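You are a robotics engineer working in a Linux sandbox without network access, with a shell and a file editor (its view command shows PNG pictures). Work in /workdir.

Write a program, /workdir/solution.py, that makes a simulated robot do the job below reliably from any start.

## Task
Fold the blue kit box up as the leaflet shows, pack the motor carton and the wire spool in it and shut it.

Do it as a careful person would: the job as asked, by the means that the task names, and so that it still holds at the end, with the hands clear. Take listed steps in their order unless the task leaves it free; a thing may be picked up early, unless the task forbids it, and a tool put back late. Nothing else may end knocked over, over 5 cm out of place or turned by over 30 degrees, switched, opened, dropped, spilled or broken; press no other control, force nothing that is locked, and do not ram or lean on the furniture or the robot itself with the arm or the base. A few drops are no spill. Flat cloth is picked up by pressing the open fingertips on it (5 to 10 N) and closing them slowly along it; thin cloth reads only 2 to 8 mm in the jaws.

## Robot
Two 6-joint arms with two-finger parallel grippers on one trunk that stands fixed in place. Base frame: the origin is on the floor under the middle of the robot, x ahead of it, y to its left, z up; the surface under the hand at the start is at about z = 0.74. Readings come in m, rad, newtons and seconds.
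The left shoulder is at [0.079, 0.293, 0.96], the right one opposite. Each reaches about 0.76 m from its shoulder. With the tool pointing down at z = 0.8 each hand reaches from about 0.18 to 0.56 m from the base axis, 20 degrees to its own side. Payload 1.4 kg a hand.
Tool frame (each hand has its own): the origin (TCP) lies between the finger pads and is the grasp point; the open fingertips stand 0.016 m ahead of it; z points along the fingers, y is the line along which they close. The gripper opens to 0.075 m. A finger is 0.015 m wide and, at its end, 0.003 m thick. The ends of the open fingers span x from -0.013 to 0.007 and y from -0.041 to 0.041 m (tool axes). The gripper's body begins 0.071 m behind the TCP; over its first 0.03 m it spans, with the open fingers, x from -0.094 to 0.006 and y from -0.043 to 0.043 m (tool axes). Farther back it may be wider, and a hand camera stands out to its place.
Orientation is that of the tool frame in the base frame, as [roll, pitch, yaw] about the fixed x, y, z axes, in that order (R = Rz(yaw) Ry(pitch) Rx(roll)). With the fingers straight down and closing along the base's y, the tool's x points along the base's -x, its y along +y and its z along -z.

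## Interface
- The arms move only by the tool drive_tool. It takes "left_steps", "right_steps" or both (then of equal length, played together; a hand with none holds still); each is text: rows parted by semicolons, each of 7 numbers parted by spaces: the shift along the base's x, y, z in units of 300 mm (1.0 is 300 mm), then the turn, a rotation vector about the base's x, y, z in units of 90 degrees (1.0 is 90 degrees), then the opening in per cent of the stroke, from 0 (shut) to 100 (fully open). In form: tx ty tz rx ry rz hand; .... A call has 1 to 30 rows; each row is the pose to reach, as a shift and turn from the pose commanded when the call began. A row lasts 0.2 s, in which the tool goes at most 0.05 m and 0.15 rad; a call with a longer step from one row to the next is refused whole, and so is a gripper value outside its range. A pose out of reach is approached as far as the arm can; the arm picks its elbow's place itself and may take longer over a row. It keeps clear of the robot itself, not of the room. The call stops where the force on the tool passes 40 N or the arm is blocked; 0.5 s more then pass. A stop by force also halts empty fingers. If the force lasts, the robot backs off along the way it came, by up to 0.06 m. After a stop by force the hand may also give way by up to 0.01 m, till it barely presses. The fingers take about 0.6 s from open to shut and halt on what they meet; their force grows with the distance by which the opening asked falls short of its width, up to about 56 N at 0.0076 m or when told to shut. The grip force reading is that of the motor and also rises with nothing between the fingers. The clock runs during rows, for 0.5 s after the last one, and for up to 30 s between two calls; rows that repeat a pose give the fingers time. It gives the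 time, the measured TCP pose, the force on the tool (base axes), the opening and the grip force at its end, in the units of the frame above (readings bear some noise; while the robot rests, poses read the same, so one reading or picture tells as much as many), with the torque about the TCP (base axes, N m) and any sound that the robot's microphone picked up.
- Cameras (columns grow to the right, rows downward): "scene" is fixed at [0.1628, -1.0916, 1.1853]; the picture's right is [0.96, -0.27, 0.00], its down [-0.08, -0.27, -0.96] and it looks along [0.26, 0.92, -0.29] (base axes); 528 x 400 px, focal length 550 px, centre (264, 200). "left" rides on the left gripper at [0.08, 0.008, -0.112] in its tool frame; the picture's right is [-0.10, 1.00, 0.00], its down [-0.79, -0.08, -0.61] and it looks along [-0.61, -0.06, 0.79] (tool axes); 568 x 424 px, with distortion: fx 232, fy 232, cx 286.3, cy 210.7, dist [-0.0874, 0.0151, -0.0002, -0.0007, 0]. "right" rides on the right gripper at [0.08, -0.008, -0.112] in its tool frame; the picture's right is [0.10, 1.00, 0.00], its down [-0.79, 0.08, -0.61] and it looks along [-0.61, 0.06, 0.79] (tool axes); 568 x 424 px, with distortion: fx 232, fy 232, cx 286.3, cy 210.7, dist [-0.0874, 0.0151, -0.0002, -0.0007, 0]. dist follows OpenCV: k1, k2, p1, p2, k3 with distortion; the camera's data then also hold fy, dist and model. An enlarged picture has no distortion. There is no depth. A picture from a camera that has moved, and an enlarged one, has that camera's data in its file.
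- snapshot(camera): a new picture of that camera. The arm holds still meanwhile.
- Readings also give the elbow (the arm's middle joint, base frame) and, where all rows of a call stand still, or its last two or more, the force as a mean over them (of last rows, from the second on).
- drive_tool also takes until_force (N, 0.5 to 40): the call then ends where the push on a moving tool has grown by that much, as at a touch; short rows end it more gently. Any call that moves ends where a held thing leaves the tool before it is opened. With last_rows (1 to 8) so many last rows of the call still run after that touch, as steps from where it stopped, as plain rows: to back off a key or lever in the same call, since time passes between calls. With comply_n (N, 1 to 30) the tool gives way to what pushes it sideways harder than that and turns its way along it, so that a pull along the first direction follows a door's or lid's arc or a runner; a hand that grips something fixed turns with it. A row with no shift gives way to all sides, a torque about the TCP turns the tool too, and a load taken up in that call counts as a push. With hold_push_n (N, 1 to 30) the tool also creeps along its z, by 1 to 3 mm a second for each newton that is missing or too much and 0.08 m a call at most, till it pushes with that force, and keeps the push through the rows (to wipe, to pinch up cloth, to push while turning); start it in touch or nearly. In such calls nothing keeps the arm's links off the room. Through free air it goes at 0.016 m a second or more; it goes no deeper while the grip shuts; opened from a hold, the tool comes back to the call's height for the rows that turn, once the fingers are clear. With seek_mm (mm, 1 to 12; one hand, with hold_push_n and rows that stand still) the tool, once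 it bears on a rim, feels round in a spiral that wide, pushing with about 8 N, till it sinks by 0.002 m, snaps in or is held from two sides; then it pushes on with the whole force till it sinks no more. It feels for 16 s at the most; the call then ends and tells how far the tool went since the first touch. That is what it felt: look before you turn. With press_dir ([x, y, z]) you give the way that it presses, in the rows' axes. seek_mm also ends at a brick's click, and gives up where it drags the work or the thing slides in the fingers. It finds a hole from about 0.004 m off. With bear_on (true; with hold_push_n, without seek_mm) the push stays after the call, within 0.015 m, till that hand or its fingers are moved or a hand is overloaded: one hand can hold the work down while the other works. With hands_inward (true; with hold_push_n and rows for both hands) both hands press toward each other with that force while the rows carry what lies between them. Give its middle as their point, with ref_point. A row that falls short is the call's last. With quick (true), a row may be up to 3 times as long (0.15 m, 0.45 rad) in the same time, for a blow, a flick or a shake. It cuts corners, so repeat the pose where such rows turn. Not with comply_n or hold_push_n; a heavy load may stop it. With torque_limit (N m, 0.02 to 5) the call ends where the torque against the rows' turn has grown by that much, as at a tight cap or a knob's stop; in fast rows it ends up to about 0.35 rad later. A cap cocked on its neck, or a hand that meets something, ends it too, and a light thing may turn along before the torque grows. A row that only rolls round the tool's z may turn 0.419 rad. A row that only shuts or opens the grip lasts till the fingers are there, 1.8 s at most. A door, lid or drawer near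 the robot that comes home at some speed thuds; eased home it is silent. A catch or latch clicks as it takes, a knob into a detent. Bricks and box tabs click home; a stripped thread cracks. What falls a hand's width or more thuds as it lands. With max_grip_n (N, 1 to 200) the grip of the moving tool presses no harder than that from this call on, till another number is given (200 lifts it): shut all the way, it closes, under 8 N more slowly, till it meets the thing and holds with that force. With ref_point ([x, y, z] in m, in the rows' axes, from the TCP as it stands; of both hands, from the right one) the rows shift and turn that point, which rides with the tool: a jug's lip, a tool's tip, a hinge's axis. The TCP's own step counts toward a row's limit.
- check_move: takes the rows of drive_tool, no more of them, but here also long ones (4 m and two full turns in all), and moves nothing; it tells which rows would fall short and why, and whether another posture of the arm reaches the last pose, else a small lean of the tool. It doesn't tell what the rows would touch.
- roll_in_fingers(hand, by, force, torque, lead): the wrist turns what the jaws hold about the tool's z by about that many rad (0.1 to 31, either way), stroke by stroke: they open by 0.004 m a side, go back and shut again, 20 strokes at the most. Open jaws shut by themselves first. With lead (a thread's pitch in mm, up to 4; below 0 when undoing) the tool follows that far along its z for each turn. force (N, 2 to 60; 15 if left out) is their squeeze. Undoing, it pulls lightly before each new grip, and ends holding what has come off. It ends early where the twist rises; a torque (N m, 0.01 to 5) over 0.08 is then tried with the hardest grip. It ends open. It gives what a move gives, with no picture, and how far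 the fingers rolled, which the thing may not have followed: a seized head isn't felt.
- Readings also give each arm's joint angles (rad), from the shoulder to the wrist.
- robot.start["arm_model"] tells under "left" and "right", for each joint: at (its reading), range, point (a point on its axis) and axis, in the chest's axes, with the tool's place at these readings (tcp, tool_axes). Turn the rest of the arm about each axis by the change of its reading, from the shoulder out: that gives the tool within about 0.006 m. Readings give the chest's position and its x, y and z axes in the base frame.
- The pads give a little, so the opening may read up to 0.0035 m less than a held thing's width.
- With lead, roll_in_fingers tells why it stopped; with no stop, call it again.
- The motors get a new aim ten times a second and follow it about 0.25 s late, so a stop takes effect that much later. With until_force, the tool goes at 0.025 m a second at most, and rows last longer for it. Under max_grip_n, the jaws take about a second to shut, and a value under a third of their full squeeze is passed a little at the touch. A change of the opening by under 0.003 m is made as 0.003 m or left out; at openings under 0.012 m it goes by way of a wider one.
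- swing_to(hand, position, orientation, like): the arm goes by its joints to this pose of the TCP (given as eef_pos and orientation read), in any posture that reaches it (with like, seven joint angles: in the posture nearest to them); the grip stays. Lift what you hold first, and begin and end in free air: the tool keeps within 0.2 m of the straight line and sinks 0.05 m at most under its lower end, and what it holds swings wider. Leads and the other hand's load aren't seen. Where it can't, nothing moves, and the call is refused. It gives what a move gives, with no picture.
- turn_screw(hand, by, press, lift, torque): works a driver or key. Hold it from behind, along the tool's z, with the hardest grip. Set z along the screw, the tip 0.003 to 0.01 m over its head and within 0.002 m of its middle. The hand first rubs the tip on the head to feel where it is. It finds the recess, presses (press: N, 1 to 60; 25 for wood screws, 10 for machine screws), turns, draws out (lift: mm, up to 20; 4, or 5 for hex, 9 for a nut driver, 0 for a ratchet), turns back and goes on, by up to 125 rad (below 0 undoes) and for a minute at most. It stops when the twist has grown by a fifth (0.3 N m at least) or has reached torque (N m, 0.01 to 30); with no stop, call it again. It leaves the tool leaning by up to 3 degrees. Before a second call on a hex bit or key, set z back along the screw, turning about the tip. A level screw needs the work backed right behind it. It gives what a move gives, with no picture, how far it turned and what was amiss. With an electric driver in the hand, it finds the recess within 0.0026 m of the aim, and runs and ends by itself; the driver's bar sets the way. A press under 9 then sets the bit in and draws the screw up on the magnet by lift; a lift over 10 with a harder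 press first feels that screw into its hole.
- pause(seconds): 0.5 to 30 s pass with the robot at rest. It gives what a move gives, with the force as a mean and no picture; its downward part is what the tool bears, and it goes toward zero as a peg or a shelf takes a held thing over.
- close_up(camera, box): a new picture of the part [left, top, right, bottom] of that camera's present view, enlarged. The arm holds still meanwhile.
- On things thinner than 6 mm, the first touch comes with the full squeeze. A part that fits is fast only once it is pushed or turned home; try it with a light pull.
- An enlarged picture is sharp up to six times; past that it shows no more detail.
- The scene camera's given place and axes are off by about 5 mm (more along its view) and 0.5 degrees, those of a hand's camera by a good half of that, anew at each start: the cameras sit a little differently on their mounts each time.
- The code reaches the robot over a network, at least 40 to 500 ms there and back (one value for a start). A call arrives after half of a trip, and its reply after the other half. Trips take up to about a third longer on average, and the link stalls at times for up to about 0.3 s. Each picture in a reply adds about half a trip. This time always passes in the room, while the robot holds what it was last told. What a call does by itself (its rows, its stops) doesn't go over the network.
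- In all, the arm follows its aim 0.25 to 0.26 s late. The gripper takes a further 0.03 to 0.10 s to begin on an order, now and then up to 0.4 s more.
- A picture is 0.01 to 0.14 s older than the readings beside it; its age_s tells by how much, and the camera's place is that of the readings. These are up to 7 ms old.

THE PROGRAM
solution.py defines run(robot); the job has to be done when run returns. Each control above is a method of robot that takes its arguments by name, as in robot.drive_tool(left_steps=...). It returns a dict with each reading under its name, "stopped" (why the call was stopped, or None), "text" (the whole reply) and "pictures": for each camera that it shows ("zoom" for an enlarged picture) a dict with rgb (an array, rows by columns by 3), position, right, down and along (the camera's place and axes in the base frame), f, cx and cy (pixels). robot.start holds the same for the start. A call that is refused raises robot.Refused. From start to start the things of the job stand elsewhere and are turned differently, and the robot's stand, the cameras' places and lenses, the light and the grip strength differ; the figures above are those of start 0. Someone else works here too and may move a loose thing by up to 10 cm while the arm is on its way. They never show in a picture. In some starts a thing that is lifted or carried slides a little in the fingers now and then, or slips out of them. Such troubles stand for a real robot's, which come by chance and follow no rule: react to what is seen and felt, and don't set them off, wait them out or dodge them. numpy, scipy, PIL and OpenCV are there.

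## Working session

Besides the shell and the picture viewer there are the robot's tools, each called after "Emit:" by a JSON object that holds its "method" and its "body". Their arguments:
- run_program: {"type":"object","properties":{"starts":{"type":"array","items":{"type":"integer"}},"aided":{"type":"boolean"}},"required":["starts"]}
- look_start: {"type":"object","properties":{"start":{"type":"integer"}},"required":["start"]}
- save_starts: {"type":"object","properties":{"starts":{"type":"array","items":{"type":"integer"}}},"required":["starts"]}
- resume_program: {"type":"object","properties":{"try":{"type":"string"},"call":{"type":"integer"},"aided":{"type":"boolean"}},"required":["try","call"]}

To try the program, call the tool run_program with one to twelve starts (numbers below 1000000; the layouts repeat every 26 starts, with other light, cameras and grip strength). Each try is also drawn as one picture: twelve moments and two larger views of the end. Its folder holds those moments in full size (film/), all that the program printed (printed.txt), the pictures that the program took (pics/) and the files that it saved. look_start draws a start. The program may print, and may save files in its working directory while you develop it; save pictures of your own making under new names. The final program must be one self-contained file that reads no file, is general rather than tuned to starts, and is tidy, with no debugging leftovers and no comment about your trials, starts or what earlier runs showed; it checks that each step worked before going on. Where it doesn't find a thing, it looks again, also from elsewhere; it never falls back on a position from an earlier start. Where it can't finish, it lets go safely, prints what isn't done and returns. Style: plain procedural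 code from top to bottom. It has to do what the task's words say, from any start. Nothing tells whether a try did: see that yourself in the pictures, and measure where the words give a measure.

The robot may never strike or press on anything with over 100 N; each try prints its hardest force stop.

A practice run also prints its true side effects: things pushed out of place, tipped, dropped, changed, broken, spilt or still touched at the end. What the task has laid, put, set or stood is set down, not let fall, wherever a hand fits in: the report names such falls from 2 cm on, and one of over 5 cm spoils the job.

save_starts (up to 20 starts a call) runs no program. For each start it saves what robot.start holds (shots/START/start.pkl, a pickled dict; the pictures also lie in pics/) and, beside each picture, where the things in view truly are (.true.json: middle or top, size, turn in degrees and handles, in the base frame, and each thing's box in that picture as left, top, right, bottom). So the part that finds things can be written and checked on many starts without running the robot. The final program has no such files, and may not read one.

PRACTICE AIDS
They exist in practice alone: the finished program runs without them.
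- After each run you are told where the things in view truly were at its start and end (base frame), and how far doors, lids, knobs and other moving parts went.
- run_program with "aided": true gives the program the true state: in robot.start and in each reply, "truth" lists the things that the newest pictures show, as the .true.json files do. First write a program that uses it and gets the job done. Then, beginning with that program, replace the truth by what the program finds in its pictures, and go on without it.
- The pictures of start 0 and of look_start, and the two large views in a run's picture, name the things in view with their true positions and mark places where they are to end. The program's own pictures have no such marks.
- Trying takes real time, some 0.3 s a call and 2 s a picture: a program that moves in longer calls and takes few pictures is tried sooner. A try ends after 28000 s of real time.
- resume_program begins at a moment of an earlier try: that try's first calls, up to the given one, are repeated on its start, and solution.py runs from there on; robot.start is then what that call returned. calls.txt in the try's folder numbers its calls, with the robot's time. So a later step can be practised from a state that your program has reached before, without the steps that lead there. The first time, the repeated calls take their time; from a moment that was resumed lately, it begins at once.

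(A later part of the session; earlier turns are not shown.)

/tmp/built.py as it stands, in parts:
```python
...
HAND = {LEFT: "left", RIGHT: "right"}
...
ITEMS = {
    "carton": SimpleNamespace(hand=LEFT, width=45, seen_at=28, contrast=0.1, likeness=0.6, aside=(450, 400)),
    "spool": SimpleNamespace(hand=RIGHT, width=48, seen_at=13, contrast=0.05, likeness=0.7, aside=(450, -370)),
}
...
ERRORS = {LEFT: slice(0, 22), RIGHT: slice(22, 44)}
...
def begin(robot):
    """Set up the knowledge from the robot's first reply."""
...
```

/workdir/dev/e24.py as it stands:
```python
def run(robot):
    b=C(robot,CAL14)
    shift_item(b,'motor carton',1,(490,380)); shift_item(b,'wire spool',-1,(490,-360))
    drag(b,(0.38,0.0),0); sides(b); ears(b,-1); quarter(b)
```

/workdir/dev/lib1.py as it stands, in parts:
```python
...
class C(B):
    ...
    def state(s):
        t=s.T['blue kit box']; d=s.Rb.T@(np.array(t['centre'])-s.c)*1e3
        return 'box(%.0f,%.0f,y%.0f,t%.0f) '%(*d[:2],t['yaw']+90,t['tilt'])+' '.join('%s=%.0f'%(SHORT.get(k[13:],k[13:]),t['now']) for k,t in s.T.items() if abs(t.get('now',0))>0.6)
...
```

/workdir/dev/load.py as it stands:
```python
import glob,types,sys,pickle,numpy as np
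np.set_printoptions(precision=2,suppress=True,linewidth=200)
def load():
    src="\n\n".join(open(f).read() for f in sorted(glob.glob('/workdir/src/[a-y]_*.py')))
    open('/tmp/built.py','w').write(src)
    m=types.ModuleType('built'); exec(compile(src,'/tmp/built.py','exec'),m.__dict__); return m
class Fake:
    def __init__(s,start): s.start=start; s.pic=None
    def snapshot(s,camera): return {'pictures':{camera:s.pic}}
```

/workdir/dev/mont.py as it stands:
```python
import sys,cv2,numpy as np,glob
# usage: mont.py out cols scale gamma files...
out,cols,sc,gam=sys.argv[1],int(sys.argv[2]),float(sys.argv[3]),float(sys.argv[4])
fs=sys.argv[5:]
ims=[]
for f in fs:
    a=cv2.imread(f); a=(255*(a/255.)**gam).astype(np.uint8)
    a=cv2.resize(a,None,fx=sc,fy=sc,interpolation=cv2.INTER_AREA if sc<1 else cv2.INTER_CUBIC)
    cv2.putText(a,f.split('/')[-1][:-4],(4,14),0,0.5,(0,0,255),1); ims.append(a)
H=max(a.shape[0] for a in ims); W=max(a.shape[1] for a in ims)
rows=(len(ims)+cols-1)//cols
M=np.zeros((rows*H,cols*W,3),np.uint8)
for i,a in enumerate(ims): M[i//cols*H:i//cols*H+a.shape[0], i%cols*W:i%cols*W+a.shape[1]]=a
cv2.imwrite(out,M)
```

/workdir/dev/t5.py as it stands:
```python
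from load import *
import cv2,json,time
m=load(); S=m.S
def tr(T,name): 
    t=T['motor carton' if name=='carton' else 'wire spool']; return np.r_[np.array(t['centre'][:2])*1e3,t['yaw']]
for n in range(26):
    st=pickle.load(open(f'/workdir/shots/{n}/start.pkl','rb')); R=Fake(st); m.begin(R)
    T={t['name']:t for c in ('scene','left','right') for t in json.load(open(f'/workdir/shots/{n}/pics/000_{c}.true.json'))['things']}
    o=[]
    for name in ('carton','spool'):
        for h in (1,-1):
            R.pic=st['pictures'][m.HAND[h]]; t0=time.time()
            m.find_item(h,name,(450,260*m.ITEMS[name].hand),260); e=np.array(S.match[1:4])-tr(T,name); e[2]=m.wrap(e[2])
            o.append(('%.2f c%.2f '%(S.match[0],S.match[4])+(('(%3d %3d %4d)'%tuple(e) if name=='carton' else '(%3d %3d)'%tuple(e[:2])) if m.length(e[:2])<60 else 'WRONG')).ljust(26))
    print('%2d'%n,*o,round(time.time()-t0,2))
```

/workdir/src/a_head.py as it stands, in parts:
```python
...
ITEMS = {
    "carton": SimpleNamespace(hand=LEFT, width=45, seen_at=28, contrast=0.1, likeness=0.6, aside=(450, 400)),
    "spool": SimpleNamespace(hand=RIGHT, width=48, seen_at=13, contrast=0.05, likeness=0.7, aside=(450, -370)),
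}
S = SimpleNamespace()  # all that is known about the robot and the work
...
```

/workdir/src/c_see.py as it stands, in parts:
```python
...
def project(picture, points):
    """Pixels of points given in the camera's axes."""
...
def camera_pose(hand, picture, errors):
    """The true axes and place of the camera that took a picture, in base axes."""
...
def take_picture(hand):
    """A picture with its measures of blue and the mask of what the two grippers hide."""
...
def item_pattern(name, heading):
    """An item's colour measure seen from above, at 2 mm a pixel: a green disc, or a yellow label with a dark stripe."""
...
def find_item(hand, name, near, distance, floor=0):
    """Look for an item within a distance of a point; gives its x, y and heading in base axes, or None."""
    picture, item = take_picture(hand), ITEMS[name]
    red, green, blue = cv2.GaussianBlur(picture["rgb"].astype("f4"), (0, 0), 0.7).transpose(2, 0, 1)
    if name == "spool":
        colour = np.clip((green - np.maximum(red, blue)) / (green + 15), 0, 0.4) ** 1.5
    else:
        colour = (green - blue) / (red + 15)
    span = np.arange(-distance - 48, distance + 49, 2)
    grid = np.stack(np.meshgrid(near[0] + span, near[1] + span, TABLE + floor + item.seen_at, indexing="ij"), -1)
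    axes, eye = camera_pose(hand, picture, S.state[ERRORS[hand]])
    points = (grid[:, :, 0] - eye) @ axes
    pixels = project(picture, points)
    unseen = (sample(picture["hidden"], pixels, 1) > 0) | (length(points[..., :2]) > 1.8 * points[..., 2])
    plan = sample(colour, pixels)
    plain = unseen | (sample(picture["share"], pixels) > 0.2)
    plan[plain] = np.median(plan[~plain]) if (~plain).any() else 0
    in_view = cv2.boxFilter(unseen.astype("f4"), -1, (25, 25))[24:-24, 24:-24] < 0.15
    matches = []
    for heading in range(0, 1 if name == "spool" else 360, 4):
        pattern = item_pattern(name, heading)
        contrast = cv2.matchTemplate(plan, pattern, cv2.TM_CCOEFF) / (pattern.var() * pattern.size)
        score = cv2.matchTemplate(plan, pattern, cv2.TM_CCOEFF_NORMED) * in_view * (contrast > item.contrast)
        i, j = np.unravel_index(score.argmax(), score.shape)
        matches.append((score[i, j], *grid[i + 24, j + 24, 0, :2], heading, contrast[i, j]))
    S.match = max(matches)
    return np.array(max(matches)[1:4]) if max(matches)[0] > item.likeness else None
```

```bash
cd /workdir; python - <<'E'
s=open('/workdir/src/c_see.py').read()
a=s.index('    in_view = cv2.boxFilter')
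s=s[:a]+'''    # An item is whole in view, and stands out in its colour from all that lies around it.
    smooth = cv2.GaussianBlur(plan, (0, 0), 4)
    ring = cv2.circle(np.zeros((71, 71), "u1"), (35, 35), item.ring // 2, 1)
    alone = cv2.dilate(smooth, np.ones((9, 9), "u1")) - cv2.dilate(smooth, ring)
    likely = ((alone > item.contrast) & (cv2.boxFilter(unseen.astype("f4"), -1, (25, 25)) < 0.12))[24:-24, 24:-24]
    matches = []
    for heading in range(0, 1 if name == "spool" else 360, 4):
        score = cv2.matchTemplate(plan, item_pattern(name, heading), cv2.TM_CCOEFF_NORMED) * likely
        i, j = np.unravel_index(score.argmax(), score.shape)
        matches.append((score[i, j], *grid[i + 24, j + 24, 0, :2], heading, alone[i + 24, j + 24]))
    S.match = max(matches)
    return np.array(max(matches)[1:4]) if max(matches)[0] > item.likeness else None
'''
open('/workdir/src/c_see.py','w').write(s)
s=open('/workdir/src/a_head.py').read()
s=s.replace("seen_at=28, contrast=0.1,","seen_at=28, ring=66, contrast=0.04,").replace("seen_at=13, contrast=0.05,","seen_at=13, ring=48, contrast=0.02,")
open('/workdir/src/a_head.py','w').write(s)
E
cd dev; sed -i 's/<60 else/<90 else/' t5.py; python t5.py | sed 's/-*0.00 c-*0.0. WRONG/-               /g'
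```

```text
 0 0.83 c0.18 (  4  -1    0)  0.80 c0.09 ( 16  13   -4)  0.72 c0.04 ( 12 -42)       0.83 c0.22 (  6  -4)       0.05
 1 0.78 c0.21 (  3  10    0)  -                         0.79 c0.17 (-20  27)       0.66 c0.07 ( 24  37)       0.05
 2 0.54 c0.19 (-42 -11  169)  0.59 c0.04 ( 22  19    5)  -                          0.87 c0.19 ( 19   7)       0.05
 3 0.77 c0.20 ( -4   1    1)  0.75 c0.18 (-40 -51    1)  -                          0.92 c0.20 ( -4 -13)       0.05
 4 -                         0.71 c0.10 ( 12  20    1)  0.81 c0.13 ( 44  58)       0.82 c0.15 (  6   2)       0.04
 5 0.81 c0.27 (-25   8    1)  -                          -                          0.75 c0.16 (-19  -3)       0.05
 6 0.79 c0.25 ( -7   6   -1)  -                          0.78 c0.15 ( -9  23)       0.75 c0.13 (  7  47)       0.05
 7 0.63 c0.17 (-11   6    2)  0.72 c0.06 ( 27  18   -2)  -                          0.52 c0.11 ( -8   0)       0.05
 8 0.63 c0.27 (-32 -11  -86)  -                          -                          0.65 c0.10 (-12  49)       0.05
 9 0.79 c0.24 (  9  -8    2)  0.76 c0.24 (-33 -56    2)  0.70 c0.04 ( 39 -60)       0.23 c0.02 (-51 -32)       0.05
10 0.70 c0.05 WRONG           0.63 c0.06 ( 36  34    1)  -                          0.49 c0.09 (-15  -9)       0.05
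11 0.75 c0.15 (-10  -1   -6)  0.59 c0.08 WRONG           -                          0.81 c0.16 (  0 -13)       0.05
12 0.89 c0.21 (  8   3    3)  0.73 c0.18 (  0 -45    3)  -                          0.81 c0.12 (  0 -22)       0.05
13 0.76 c0.22 ( -8  26    3)  0.68 c0.13 ( 20   0   -1)  0.76 c0.15 (  1  40)       0.87 c0.14 ( -1   0)       0.05
14 0.66 c0.16 (-30 -15    2)  -                          0.77 c0.09 (  0 -12)       0.72 c0.10 ( -6  16)       0.05
15 0.67 c0.15 ( 12  -2   -7)  0.64 c0.04 ( 42  32   -3)  0.80 c0.13 (-22 -12)       0.86 c0.17 (  4   8)       0.05
16 0.86 c0.21 ( -7 -27    2)  0.74 c0.15 ( 27 -11   -2)  0.71 c0.04 ( 23 -45)       0.83 c0.20 (  3 -11)       0.05
17 -                        -                          0.19 c0.03 WRONG           0.74 c0.16 ( 25   8)       0.03
18 0.82 c0.23 ( 10  -2    2)  0.77 c0.17 (-18 -20   -2)  0.73 c0.12 ( 36 -35)       0.93 c0.19 ( -4  -5)       0.03
19 0.79 c0.20 (-31 -13   -3)  0.72 c0.14 (-11  -9    1)  0.75 c0.05 WRONG           0.50 c0.17 (-11 -21)       0.05
20 -                          0.51 c0.14 WRONG           -                          -                          0.05
21 0.72 c0.19 WRONG           0.68 c0.22 (-13  13    1)  0.48 c0.02 WRONG           0.64 c0.14 (-21  12)       0.05
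22 0.58 c0.13 WRONG           -                          0.81 c0.13 (-24   0)       0.85 c0.18 (-10  22)       0.05
23 0.76 c0.23 (-61  12  -70)  0.62 c0.04 (-57 -24 -130)  -                          -                          0.05
24 0.78 c0.12 (-15 -20   -6)  0.58 c0.14 ( -1  18  -98)  -                          0.61 c0.17 (-30  50)       0.03
25 0.66 c0.24 (-23  19  -37)  0.70 c0.05 WRONG           0.78 c0.15 (-57  35)       -                          0.03
```

```bash
cd /workdir/dev; cat > t6.py <<'E'
from load import *
import cv2,json,time
m=load(); S=m.S
ims=[]
for n,h,name in ((21,1,'carton'),(22,1,'carton'),(10,1,'carton'),(19,1,'spool'),(25,-1,'carton'),(23,1,'carton')):
    st=pickle.load(open(f'/workdir/shots/{n}/start.pkl','rb')); R=Fake(st); m.begin(R)
    R.pic=p=st['pictures'][m.HAND[h]]
    m.find_item(h,name,(450,260*m.ITEMS[name].hand),260); ax,eye=m.camera_pose(h,p,S.state[m.ERRORS[h]])
    px=m.project(p,(np.r_[S.match[1:3],760]-eye)@ax); im=p['rgb'][...,::-1].copy(); hid=m.take_picture(h)['hidden']>0
    im[cv2.morphologyEx(hid.astype('u1'),cv2.MORPH_GRADIENT,np.ones((2,2)))>0]=(255,0,255)
    cv2.circle(im,tuple(px.astype(int)),22,(0,0,255),1); ims.append(im)
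cv2.imwrite('/tmp/m.png',cv2.resize(np.vstack([np.hstack(ims[:3]),np.hstack(ims[3:])]),None,fx=0.8,fy=0.8,interpolation=cv2.INTER_AREA))
E
python t6.py
```

```text
(no output)
```

View /tmp/m.png

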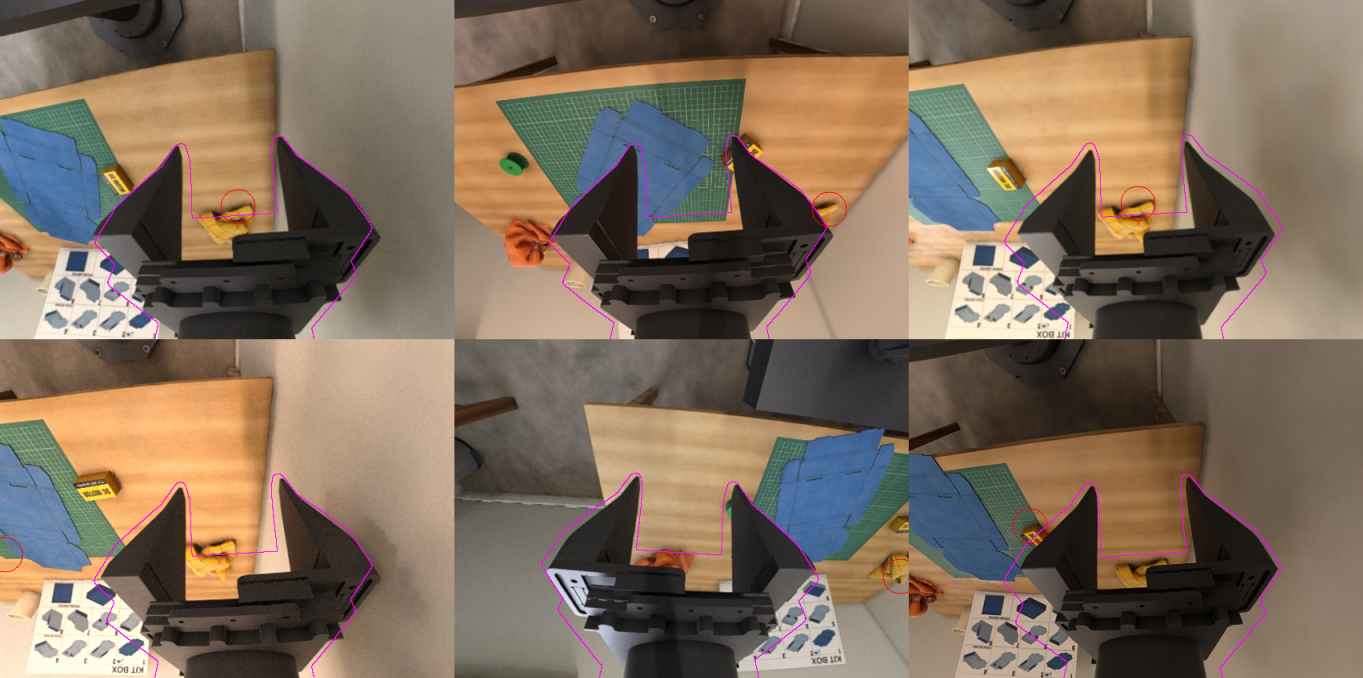

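```bash
cd /workdir; for d in runs/0{2,3,4,5}*_start14; do echo -n "$(basename $d | cut -c1-3):"; for e in e24 e28 e35 e38 e41 e42 e45 e46 e47; do if tail -n $(wc -l < dev/$e.py) $d/solution.py | cmp -s - dev/$e.py; then echo -n $e; fi; done; echo -n " "; done; echo; d=$(for d in runs/0{2,3}*_start14; do tail -n 4 $d/solution.py | cmp -s - dev/e24.py && echo $d; done | tail -1); echo $d; sed -n 14,75p $d/log.txt | sed -E 's/ (bear.|wing.|fear.|back|lid|flap|top|inner|front)=-?[01]\b//g' | cut -c1-150
```

```text
020: 021: 022: 023: 024: 025: 026: 027: 028: 029: 030: 031: 032:e24 033: 034: 035: 036: 037:e28 038: 039: 040: 041: 042: 043: 044: 045:e35 046: 047: 048:e38 049: 050: 051:e41 052:e42 053: 054: 055:e45 056:e46 057:e47 058: 
runs/032_start14
  r cmd -20 -108 -4 is -21.0 -108.8 3.7 F -3 -2 6 g0 box(0,0,y-9,t0)  
  l cmd -28 110 -4 is -18.6 108.9 4.5 F 4 -1 4 g0 box(0,0,y-9,t0)  
  r cmd -17 -106 -4 is -20.6 -109.1 3.5 F -3 -4 8 g0 box(0,0,y-9,t0)  
  l cmd -43 112 -4 is -20.1 109.1 4.9 F 3 -0 1 g0 box(0,0,y-9,t0)  
  r cmd -11 -101 -4 is -20.2 -109.1 3.3 F -3 -3 7 g0 box(0,0,y-9,t0)  
  l cmd -62 115 -4 is -34.4 110.8 5.0 F 5 -1 3 g0 box(-3,4,y-6,t0)  
  r cmd -3 -95 -4 is -18.0 -105.3 3.0 F -3 -3 6 g0 box(-3,4,y-6,t0)  
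  l cmd -69 116 -4 is -41.3 112.8 4.9 F 3 1 3 g0 box(-5,6,y-4,t0)  
  r cmd 2 -92 -4 is -14.3 -103.1 3.1 F -3 -3 6 g0 box(-5,6,y-4,t0)  
  l cmd -71 116 -4 is -43.9 113.3 4.7 F 2 1 3 g0 box(-5,7,y-4,t0)  
  r cmd 5 -90 -4 is -13.4 -102.5 2.7 F -6 -5 9 g0 box(-5,7,y-4,t0)  
  l cmd -44 112 60 is -44.4 114.4 57.0 F -1 1 -0 g0 box(-5,7,y-4,t0)  
  r cmd -10 -101 60 is -13.3 -100.6 57.3 F 2 1 -2 g0 box(-5,7,y-4,t0)  
==> dragged want [-7.4905  8.9383  0.    ] 0 41.0 box(-5,7,y-4,t0) 
  l cmd -10 112 12 is -7.6 112.8 13.1 F -2 -0 0 g0 box(0,0,y-4,t0)  
  l cmd -10 112 -26 is -8.2 109.8 2.6 F -3 6 18 g0 box(1,-2,y-3,t0)  
  r cmd -20 -117 47 is -21.6 -115.6 46.6 F -4 -1 1 g75 box(1,-2,y-3,t0)  
  r cmd -20 -107 1 is -17.7 -107.5 6.9 F -2 -2 4 g75 box(1,-2,y-3,t0)  
  r cmd -20 -72 3 is -20.3 -90.9 4.2 F -1 -6 4 g75 box(1,-2,y-3,t0)  
  r cmd -20 -112 52 is -20.7 -114.1 53.6 F 4 2 -2 g75 box(1,-3,y-4,t3) sideL=3 wingL=2 sideR=1 
==> lever 54.1 box(1,-3,y-4,t3) sideL=3 wingL=2 sideR=1
  r cmd -20 -139 40 is -19.2 -139.5 42.7 F -0 -1 1 g44 box(0,0,y-4,t3) sideL=3 wingL=2 sideR=1 
  r cmd -20 -133 20 is -20.2 -132.4 23.4 F -2 -2 5 g44 box(0,0,y-4,t3) sideL=3 wingL=2 sideR=1 
  r cmd -20 -133 26 is -19.9 -132.4 26.3 F -0 -0 -4 g44 box(0,0,y-4,t3) sideL=3 wingL=2 sideR=1 
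  r cmd -20 -90 26 is -20.3 -92.4 25.9 F 0 -1 1 g44 box(0,0,y-4,t5) sideL=5 wingL=2 sideR=1 
  r cmd -20 -98 9 is -19.1 -93.8 15.1 F -1 1 2 g3 box(0,-1,y-4,t3) sideL=3 wingL=2 sideR=26 
  r cmd -20 -58 116 is -23.6 -56.0 115.9 F 0 -1 -1 g3 box(-2,15,y-5,t38) sideL=35 back=10 wingL=3 sideR=30 
  l cmd 0 200 110 is 0.2 199.3 108.4 F 2 0 -0 g0 box(-2,16,y-5,t34) sideL=21 back=2 wingL=3 sideR=34 lid=2 
  r cmd -20 -89 15 is -19.0 -83.9 17.6 F -3 -2 2 g3 box(3,4,y-5,t3) sideL=16 wingL=3 sideR=74 
  r cmd -20 -76 4 is -18.0 -74.0 9.1 F -1 -3 2 g3 box(3,6,y-4,t0) sideL=16 wingL=3 fearR=-2 sideR=135 bearR=-2 
  r cmd -20 -89 13 is -21.2 -87.9 11.4 F 3 2 -1 g3 box(-2,-0,y-4,t0) sideL=16 wingL=3 sideR=80 
==> back 82.2 box(-2,-0,y-4,t0) sideL=16 wingL=3 sideR=80
  l cmd -20 139 40 is -19.7 141.9 44.4 F 1 1 2 g45 box(0,0,y-4,t0) sideL=16 sideR=80 
  l cmd -20 133 20 is -20.1 132.8 23.1 F -2 0 3 g45 box(0,0,y-4,t0) sideL=16 sideR=80 
  l cmd -20 133 26 is -20.8 132.2 26.4 F 2 1 -3 g45 box(0,0,y-4,t0) sideL=16 sideR=80 
  l cmd -20 90 26 is -17.5 93.9 24.6 F -1 2 1 g45 box(1,-3,y-5,t1) sideL=17 sideR=82 
  l cmd -22 86 26 is -18.2 91.8 23.9 F 0 3 0 g45 box(0,-5,y-5,t1) sideL=17 sideR=82 
  l cmd -20 98 9 is -20.6 95.6 12.8 F -0 -1 2 g2 box(0,-2,y-4,t2) sideL=30 sideR=82 
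  r cmd -20 -89 15 is -20.3 -88.1 13.7 F 0 1 -2 g24 box(0,-2,y-4,t2) sideL=29 sideR=78 
  r cmd -20 -100 79 is -18.9 -100.3 76.4 F 0 1 -3 g24 box(0,-2,y-5,t2) sideL=29 sideR=78 
  r cmd 0 -200 130 is 0.5 -199.4 127.6 F -2 0 -1 g0 box(0,-2,y-5,t2) sideL=29 sideR=78 
  l cmd -20 76 4 is -19.0 75.3 12.6 F 1 1 3 g2 box(0,-3,y-6,t1) fearL=-5 sideL=138 bearL=-5 back=-2 sideR=78 
  l cmd -20 89 13 is -20.8 90.8 16.6 F 2 -0 5 g2 box(2,2,y-4,t2) sideL=80 front=2 back=-2 sideR=78 
  l cmd -20 89 15 is -23.9 91.7 14.3 F 0 -0 -1 g24 box(2,2,y-4,t0) sideL=80 sideR=78 
  l cmd -20 100 79 is -20.6 99.7 77.2 F -0 -0 -1 g24 box(2,2,y-4,t0) sideL=80 sideR=78 
  l cmd 0 200 130 is -1.7 199.8 130.5 F -4 -0 -1 g0 box(2,2,y-4,t0) sideL=80 sideR=78 
==> sides 112.9 box(2,2,y-4,t0) sideL=80 sideR=78
  r cmd 30 -45 12 is 30.3 -43.1 14.7 F -2 -1 1 g0 box(0,0,y-4,t0) sideL=80 sideR=78 
  r cmd 30 -45 -18 is 29.7 -42.5 2.4 F -1 -2 9 g0 box(0,0,y-4,t0) sideL=80 sideR=78 
  l cmd -95 93 15 is -93.3 93.8 17.7 F -0 1 0 g44 box(-0,1,y-4,t0) sideL=80 sideR=78 
  l cmd -90 82 17 is -88.2 85.9 18.9 F -2 3 1 g2 box(1,3,y-4,t0) fearL=25 sideL=80 sideR=78 
==> ear pinched 124.2 box(1,3,y-4,t0) fearL=25 sideL=80 sideR=78
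  l cmd -58 80 17 is -61.3 83.8 19.1 F -1 2 2 g2 box(-0,5,y-2,t0) fearL=148 sideL=80 sideR=78 
==> ear over 133.0 box(-0,5,y-2,t0) fearL=148 sideL=80 sideR=78
  l cmd -74 71 18 is -75.7 75.6 21.1 F 2 -3 1 g2 box(-0,5,y-2,t0) fearL=88 sideL=80 sideR=78 
  l cmd -74 71 18 is -74.2 72.5 19.2 F -0 -0 0 g24 box(-0,5,y-2,t0) fearL=86 sideL=80 sideR=78 
  l cmd -74 83 83 is -75.6 84.7 80.7 F -0 1 -0 g24 box(-0,5,y-2,t0) fearL=86 sideL=80 sideR=78 
==> ear 138.8 box(-0,5,y-2,t0) fearL=86 sideL=80 sideR=78
  l cmd 0 200 130 is -0.2 200.9 130.9 F -2 -0 -0 g0 box(-0,5,y-2,t0) fearL=86 sideL=80 sideR=78 
  r cmd 0 -200 110 is 1.9 -197.4 109.0 F -3 -0 -1 g0 box(-0,5,y-2,t0) fearL=86 sideL=80 sideR=78 
  l cmd 30 45 12 is 32.3 46.2 15.9 F 1 -1 1 g0 box(0,0,y-2,t0) fearL=86 sideL=80 sideR=78 
  l cmd 30 45 -18 is 32.2 44.7 3.6 F 1 2 7 g0 box(1,0,y-2,t0) fearL=86 sideL=80 sideR=78 
```

```bash
cd /workdir; f() { sed -E 's/ (bear.|wing.|back|lid|flap)=-?[0-9]\b//g; s/ cmd / /; s/ is / > /' $1 | cut -c1-165; }; f runs/032_start14/log.txt | tail -6; echo; f runs/037_start14/log.txt | grep -e '==>' -e ' r ' | tail -16; echo; f runs/045_start14/log.txt | tail -48 | grep -v '^\['; echo;  f runs/047_start14/log.txt; tail -8 runs/047_start14/solution.py
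```

```text
  r 80 -44 39 > 69.7 -46.8 44.8 F -2 1 4 g2 box(-18,-32,y85,t25) fearL=85 sideL=80 front=25 top=1 fearR=86 sideR=91 
==> pitch 188.4 box(-18,-32,y85,t25) fearL=85 sideL=80 front=25 top=1 fearR=86 sideR=91
  r 79 -31 15 > 71.2 -31.3 20.0 F -1 -0 2 g2 box(-15,-29,y89,t1) fearL=85 sideL=80 front=9 top=1 fearR=86 sideR=92 
  r 79 -31 15 > 75.7 -30.3 20.5 F -0 -1 1 g40 box(-15,-29,y89,t0) fearL=85 sideL=80 front=9 top=1 fearR=85 sideR=78 
  r 72 -31 91 > 73.0 -31.5 87.1 F -0 -0 -1 g40 box(-15,-29,y89,t0) fearL=85 sideL=80 front=9 top=1 fearR=85 sideR=78 
==> quarter 193.8 box(-15,-29,y89,t0) fearL=85 sideL=80 front=9 top=1 fearR=85 sideR=78

  r -126 10 36 > -129.7 21.7 31.5 F -1 1 -5 g2 box(-10,-1,y84,t1) sideR=78 fearR=85 front=27 top=7 fearL=85 inner=6 sideL=80 
  r -109 10 52 > -119.2 24.1 43.6 F -3 -2 -3 g2 box(-11,-0,y83,t0) sideR=78 fearR=85 front=46 top=9 fearL=85 inner=7 sideL=80 
  r -87 10 62 > -101.6 23.7 56.6 F -4 -2 -2 g2 box(-11,1,y83,t1) sideR=78 fearR=85 front=68 top=7 fearL=85 inner=6 sideL=80 
  r -62 10 65 > -80.3 20.1 63.3 F -3 -3 -4 g2 box(-11,-0,y83,t3) sideR=78 fearR=90 front=90 top=5 fearL=90 inner=4 sideL=79 
  r -50 10 64 > -75.2 17.7 63.5 F -8 -0 -2 g2 box(-11,-1,y84,t3) sideR=77 fearR=106 front=94 top=10 fearL=109 inner=8 sideL=79 
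==> raised 223.8 box(-11,-1,y84,t3) sideR=77 fearR=106 front=94 top=10 fearL=109 inner=8 sideL=79
  r -108 10 57 > -110.3 11.6 59.7 F 2 -6 -4 g2 box(-13,-5,y86,t3) sideR=77 fearR=85 front=63 top=2 fearL=86 inner=2 sideL=79 
  r -114 10 45 > -108.5 11.9 53.7 F -1 1 2 g2 box(-13,-3,y87,t1) sideR=77 fearR=85 front=68 top=8 fearL=86 inner=8 sideL=79 
  r -117 10 28 > -121.5 10.4 40.7 F -3 0 5 g2 box(-12,-2,y88,t0) sideR=77 fearR=85 front=41 top=18 fearL=86 inner=47 sideL=79 
  r -114 10 12 > -125.0 9.7 31.1 F -5 2 6 g2 box(-11,-1,y88,t0) sideR=77 fearR=85 front=30 top=16 fearL=86 inner=84 sideL=79 
  r -110 10 3 > -119.7 8.8 30.9 F -6 2 7 g2 box(-7,-1,y88,t0) sideR=77 fearR=85 front=31 top=15 fearL=86 inner=107 sideL=78 
==> over 240.5 box(-6,-2,y88,t0) sideR=77 fearR=85 front=31 top=15 fearL=86 inner=107 sideL=78
  r -100 10 46 > -101.2 12.4 51.8 F -5 2 1 g2 box(2,-1,y87,t2) sideR=77 fearR=85 front=51 top=6 fearL=84 inner=66 sideL=78 
  r -100 10 50 > -101.4 12.9 51.9 F -1 0 0 g24 box(2,-1,y87,t0) sideR=77 fearR=85 front=51 top=5 fearL=84 inner=62 sideL=78 
  r -62 10 104 > -63.0 10.6 109.5 F -2 1 -0 g24 box(2,-1,y87,t0) sideR=77 fearR=85 front=51 top=5 fearL=84 inner=62 sideL=78 
==> released 245.5 box(2,-1,y87,t0) sideR=77 fearR=85 front=51 top=5 fearL=84 inner=62 sideL=78

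  r -131 -35 53 > -129.2 -36.1 53.6 F -0 0 1 g55 box(0,0,y87,t0) inner=62 top=5 fearL=84 front=51 fearR=85 sideL=78 sideR=77 
  l 55 0 12 > 57.4 -4.4 14.7 F 1 3 2 g0 box(0,0,y87,t0) inner=62 top=5 fearL=84 front=51 fearR=85 sideL=78 sideR=77 
  l 55 0 -8 > 54.7 -5.4 4.0 F 1 2 5 g0 box(-1,-1,y87,t0) inner=62 top=5 fearL=84 front=51 fearR=85 sideL=78 sideR=77 
  l 55 7 -18 > 50.6 -5.3 3.5 F 2 -1 9 g0 box(-5,-2,y87,t0) inner=62 top=5 fearL=84 front=51 fearR=85 sideL=78 sideR=77 
  l 61 14 -30 > 50.7 -5.4 2.8 F 5 -1 16 g0 box(-5,-2,y87,t0) inner=62 top=5 fearL=84 front=51 fearR=85 sideL=78 sideR=77 
  r -107 -35 49 > -106.4 -33.8 50.0 F -0 1 1 g55 box(0,0,y87,t0) inner=64 top=5 fearL=84 front=55 fearR=85 sideL=78 sideR=77 
  r -79 -36 41 > -80.0 -35.7 44.1 F -1 0 2 g55 box(0,0,y87,t0) inner=75 top=7 fearL=85 front=74 fearR=85 sideL=78 sideR=77 
  r -59 -35 30 > -59.1 -36.1 33.8 F -1 -0 2 g52 box(-1,-0,y87,t0) inner=83 top=8 fearL=89 front=88 fearR=89 sideL=78 sideR=77 
  r -59 -34 26 > -58.6 -36.4 32.1 F -2 1 3 g49 box(-1,-0,y87,t0) inner=88 top=8 fearL=90 front=90 fearR=91 sideL=78 sideR=78 
  r -61 -33 21 > -59.4 -36.7 32.0 F -2 -0 4 g44 box(-1,-0,y87,t0) inner=93 top=7 fearL=91 front=91 fearR=91 sideL=78 sideR=78 
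  r -62 -32 16 > -59.4 -36.5 31.2 F -3 0 5 g44 box(-1,-0,y87,t0) inner=93 top=8 fearL=91 front=91 fearR=91 sideL=78 sideR=78 
  r -63 -30 12 > -59.4 -36.5 30.0 F -3 -1 8 g44 box(-1,-0,y87,t0) inner=94 top=9 fearL=91 front=91 fearR=91 sideL=79 sideR=79 
 STOP r -65 -29 7 > -60.3 -37.0 31.5 F -1 -2 -1 g39 box(1,0,y87,t0) inner=100 top=10 fearL=89 front=89 fearR=89 sideL=80 sideR=80 
  r -65 -29 7 > -59.5 -37.2 25.2 F -4 -1 9 g40 box(1,0,y87,t0) inner=104 top=12 fearL=90 front=90 fearR=90 sideL=80 sideR=80 
 STOP r -68 -27 3 > -58.0 -37.3 29.9 F 0 -0 1 g36 box(4,0,y87,t0) inner=107 top=10 fearL=89 front=88 fearR=89 sideL=81 sideR=82 
 STOP r -68 -27 3 > -56.6 -37.1 26.9 F -1 -0 0 g35 box(5,0,y87,t0) inner=110 top=12 fearL=89 front=89 fearR=89 sideL=82 sideR=82 
  r -68 -27 3 > -57.9 -37.0 22.0 F -1 3 8 g35 box(5,0,y87,t0) inner=113 top=13 fearL=90 front=90 fearR=90 sideL=82 sideR=82 
  r -74 -25 1 > -59.1 -37.2 20.7 F 0 2 8 g30 box(5,0,y87,t0) inner=116 top=18 fearL=90 front=90 fearR=90 sideL=83 sideR=83 
  r -82 -23 -2 > -61.3 -37.3 19.8 F 1 0 9 g26 box(5,0,y87,t0) inner=118 top=24 fearL=90 front=90 fearR=90 sideL=84 sideR=84 
  r -90 -21 -7 > -65.8 -37.8 17.1 F 1 -1 8 g18 box(5,0,y87,t0) inner=121 top=38 fearL=90 front=90 fearR=90 sideL=86 sideR=86 
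  r -96 -19 -10 > -69.2 -37.9 14.9 F 1 1 10 g12 box(5,0,y87,t0) inner=122 top=51 fearL=90 front=90 fearR=90 sideL=87 sideR=87 
grip  r -99 -16 -11 > -74.6 -37.6 14.2 F 6 -3 14 g9 box(1,-2,y85,t0) inner=122 top=56 fearL=90 front=91 fearR=90 sideL=87 sideR=87 
  r -73 -35 6 > -72.5 -37.6 14.8 F -1 2 5 g9 box(0,0,y85,t0) inner=120 top=58 fearL=90 front=91 fearR=90 sideL=88 sideR=88 
  l 51 -3 85 > 54.3 -0.1 78.5 F 2 3 -1 g0 box(0,0,y85,t0) inner=120 top=59 fearL=90 front=91 fearR=90 sideL=88 sideR=88 
  l -73 65 70 > -72.0 63.4 68.5 F 5 2 0 g0 box(0,0,y85,t0) inner=120 top=60 fearL=90 front=91 fearR=90 sideL=88 sideR=88 
  l -73 65 58 > -72.8 63.5 57.4 F -1 0 0 g0 box(0,0,y85,t0) inner=120 top=60 fearL=90 front=91 fearR=90 sideL=88 sideR=88 
  l -73 66 59 > -73.6 64.3 57.5 F 0 0 0 g0 box(0,0,y85,t0) inner=120 top=60 fearL=90 front=91 fearR=90 sideL=88 sideR=88 
  l -73 67 59 > -73.5 64.5 57.4 F -1 -1 1 g0 box(0,0,y85,t0) inner=120 top=60 fearL=90 front=91 fearR=90 sideL=88 sideR=88 
  l -72 67 47 > -72.1 67.0 50.5 F -2 -0 3 g0 box(0,0,y85,t0) inner=119 top=60 fearL=90 front=91 fearR=90 sideL=88 sideR=88 
  l -73 65 37 > -71.3 64.3 50.5 F -3 1 4 g0 box(0,0,y85,t0) inner=119 top=60 fearL=90 front=91 fearR=90 sideL=88 sideR=88 
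  l -75 66 27 > -71.6 64.9 49.2 F 3 3 9 g0 box(0,0,y85,t1) inner=119 top=60 fearL=90 front=91 fearR=90 sideL=88 sideR=88 
  l -76 66 17 > -72.0 64.9 48.2 F 4 6 11 g0 box(0,0,y85,t1) inner=119 top=61 fearL=90 front=91 fearR=90 sideL=88 sideR=88 
  l -77 66 7 > -72.4 64.5 47.5 F 6 8 14 g0 box(0,0,y85,t1) inner=118 top=61 fearL=90 front=90 fearR=90 sideL=88 sideR=88 
  l -78 67 -8 > -73.1 63.8 46.9 F 7 9 19 g0 box(-1,-1,y85,t1) inner=118 top=62 fearL=90 front=90 fearR=90 sideL=88 sideR=88 
  l -78 68 -23 > -73.2 63.1 45.7 F 6 12 23 g0 box(0,-1,y85,t1) inner=116 top=64 fearL=90 front=90 fearR=90 sideL=88 sideR=88 
open  r -73 -35 15 > -74.4 -42.5 14.8 F -1 0 1 g22 box(-4,-7,y86,t6) inner=94 top=70 fearL=89 front=88 fearR=89 sideL=88 sideR=88 
  l -73 70 90 > -68.8 67.8 84.5 F 1 0 -1 g0 box(-6,-9,y85,t0) inner=98 top=61 fearL=89 front=88 fearR=89 sideL=87 sideR=87 

  l -73 65 94 > -72.5 64.2 86.5 F -0 -0 -1 g0 box(1,-2,y86,t0) front=90 inner=98 top=82 fearL=90 sideL=89 sideR=89 
  l 332 69 150 > 334.2 68.4 146.1 F -1 2 -1 g0 box(3,-3,y85,t0) front=90 inner=99 top=82 fearL=90 sideL=89 sideR=89 
  r -70 -25 5 > -71.2 -25.2 3.5 F 0 1 1 g30 box(4,-3,y85,t0) front=89 inner=98 top=81 fearL=90 sideL=89 sideR=89 
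  r -70 -25 95 > -71.1 -23.0 88.8 F -0 0 -1 g30 box(4,-3,y85,t0) front=89 inner=98 top=81 fearL=90 sideL=89 sideR=89 
==> free 336.9 box(4,-3,y85,t0) front=89 inner=98 top=81 fearL=90 sideL=89 sideR=89
  r -73 10 15 > -75.8 8.7 12.7 F -0 1 2 g30 box(0,0,y85,t0) front=89 inner=98 top=81 fearL=90 sideL=89 sideR=89 
  r -73 10 15 > -76.0 9.1 12.5 F -0 0 2 g8 box(-3,-0,y85,t0) front=90 inner=100 top=80 fearL=90 sideL=89 sideR=89 
  r -25 23 0 > -29.8 22.6 11.2 F -3 0 7 g8 box(42,20,y90,t0) front=90 inner=101 top=80 fearL=90 sideL=89 sideR=89 
  l 92 87 17 > 92.0 86.1 16.2 F 1 1 1 g40 box(0,0,y90,t0) front=90 inner=101 top=80 fearL=90 sideL=89 sideR=89 
  l 91 81 18 > 91.6 82.9 15.8 F 2 2 2 g2 box(-0,1,y90,t0) front=90 inner=101 top=80 fearL=90 sideL=89 sideR=89 bearL=19 
  l 58 78 18 > 67.7 70.2 15.9 F 1 -1 1 g2 box(1,1,y90,t0) front=90 inner=101 top=80 fearL=90 sideL=89 sideR=89 bearL=109 ['left hand out of reach, approached as far 
==> ear over 354.8 box(1,1,y90,t0) front=90 inner=101 top=80 fearL=90 sideL=89 sideR=89 bearL=109
  l 74 69 18 > 67.7 70.2 15.9 F -1 -1 0 g2 box(1,1,y90,t0) front=90 inner=101 top=80 fearL=90 sideL=89 sideR=89 bearL=109 ['left hand out of reach, approached as far
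  l 74 69 18 > 69.2 69.9 15.9 F 0 1 0 g24 box(1,1,y90,t0) front=90 inner=101 top=80 fearL=90 sideL=89 sideR=89 bearL=93 
  l 74 71 92 > 69.2 69.9 15.9 F 0 1 1 g24 box(1,1,y90,t0) front=90 inner=101 top=80 fearL=90 sideL=89 sideR=89 bearL=93 ['left hand out of reach, approached as far a
==> ear 358.8 box(1,1,y90,t0) front=90 inner=101 top=80 fearL=90 sideL=89 sideR=89 bearL=93
  l 110 -87 23 > 72.3 63.7 18.7 F 3 3 1 g24 box(1,1,y90,t0) front=90 inner=101 top=80 fearL=90 sideL=89 sideR=89 bearL=92 ['left hand out of reach, approached as far
  l 110 -87 23 > 70.9 63.2 18.5 F -0 0 -0 g36 box(1,1,y90,t0) front=90 inner=101 top=80 fearL=90 sideL=89 sideR=89 bearL=85 ['left hand out of reach, approached as f
    d,a=shift_to(b,goal,yaw); w=([-73.4,v,15],wedge(-90),0)
    b.mv(right=[carry(w,[0,0,0],np.eye(3),6*Z),carry(w,[0,0,0],rz(a),d+6*Z),carry(w,[0,0,0],rz(a),d-15*Z)]); b.snap('scene'); b.setbox()
def run(robot):
    b=resume(robot,46)
    p,R=b.tip('left'); b.mv(left=[(p+50*Z,R,0)]); park(b,1)
    p,R=b.tip('right'); b.mv(right=[(p,R,40)],hold=2,max_grip_n=200); b.mv(right=[(p+90*Z,R,40)]); look(b,'free'); b.setbox()
    grab_front(b); move_box(b,(0.375,0.0),90)
    back_ear(b,1); back_ear(b,-1)
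```

```bash
cd /workdir; f() { sed -E 's/ (bear.|wing.|back|lid|flap)=-?[0-9]\b//g; s/ cmd / /; s/ is / > /' $1 | cut -c1-260; }; f runs/046_start14/log.txt; tail -8 runs/046_start14/solution.py; f runs/045_start14/log.txt | grep '^\[' | cut -c1-300 | sort | uniq -c; grep -n "heard" -r runs/04[56]_start14/*.txt | cut -c1-200 | head; sed -n 1,200p dev/e37.py
```

```text
6 0.0093 7.3 box(0,0,y86,t1) fearR=90 inner=112 front=90 fearL=90 top=68 sideL=88 sideR=88 []
3 0.0095 7.1 box(-1,-1,y86,t1) fearR=90 inner=105 front=90 fearL=90 top=76 sideL=88 sideR=88 []
1 0.0096 5.2 box(-1,-1,y86,t1) fearR=90 inner=100 front=90 fearL=90 top=80 sideL=89 sideR=89 ['heard: click, click']
12 0.0119 0.9 box(-4,-6,y87,t2) fearR=90 inner=97 front=89 fearL=90 top=82 sideL=89 sideR=89 []
15 0.015 0.1 box(-5,-8,y88,t3) fearR=90 inner=97 front=89 fearL=90 top=82 sideL=89 sideR=89 []
15 0.0101 6.9 box(-5,-8,y88,t1) fearR=90 inner=98 front=90 fearL=90 top=82 sideL=89 sideR=89 []
    b=resume(robot,45)
    for g in (6,3,1):
        b.go(right=[(None,None,0)],hold=12,max_grip_n=g); b.upd(b.last); b.say(g,b.last['right_finger_gap'],b.last['right_grasp_force'],b.state(),said(b.last))
    b.see((-60,0,30),0.15)
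    r=b.snap('left'); r=b.snap('right')
    for g in (12,15):
        b.go(right=[(None,None,g/0.75)],hold=12,max_grip_n=200); b.upd(b.last); b.say(g,b.last['right_finger_gap'],b.last['right_grasp_force'],b.state(),said(b.last))
    b.go(right=[(None,None,0)],hold=12,max_grip_n=10); b.upd(b.last); b.say(g,b.last['right_finger_gap'],b.last['right_grasp_force'],b.state(),said(b.last))
      8 []
runs/046_start14/log.txt:3:1 0.0096 5.2 box(-1,-1,y86,t1) fearR=90 inner=100 front=90 fearL=90 top=80 sideL=89 sideR=89 bearL=-1 bearR=-1 back=-1 ['heard: click, click']
def run(robot):
    b=resume(robot,46)
    p,R=b.tip('left'); b.mv(left=[(p+50*Z,R,0)]); park(b,1)
    p,R=b.tip('right'); b.mv(right=[(p,R,40)],hold=2,max_grip_n=200); b.mv(right=[(p+90*Z,R,40)]); look(b,'free'); b.setbox()
    grab_front(b); move_box(b,(0.375,0.0),90)
    back_ear(b,1); back_ear(b,-1)
```

```bash
cd /workdir; ls runs/045_start14/pics runs/046_start14/pics | tail -12; python dev/mont.py /tmp/m.png 3 0.9 0.8 $(ls runs/045_start14/pics/*zoom*.png | tail -2) $(ls runs/046_start14/pics/*.png | tail -4)
```

```text
runs/046_start14/pics:
202_zoom.json
202_zoom.png
203_scene.json
203_scene.png
207_zoom.json
207_zoom.png
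208_left.json
208_left.png
209_right.json
209_right.png
```

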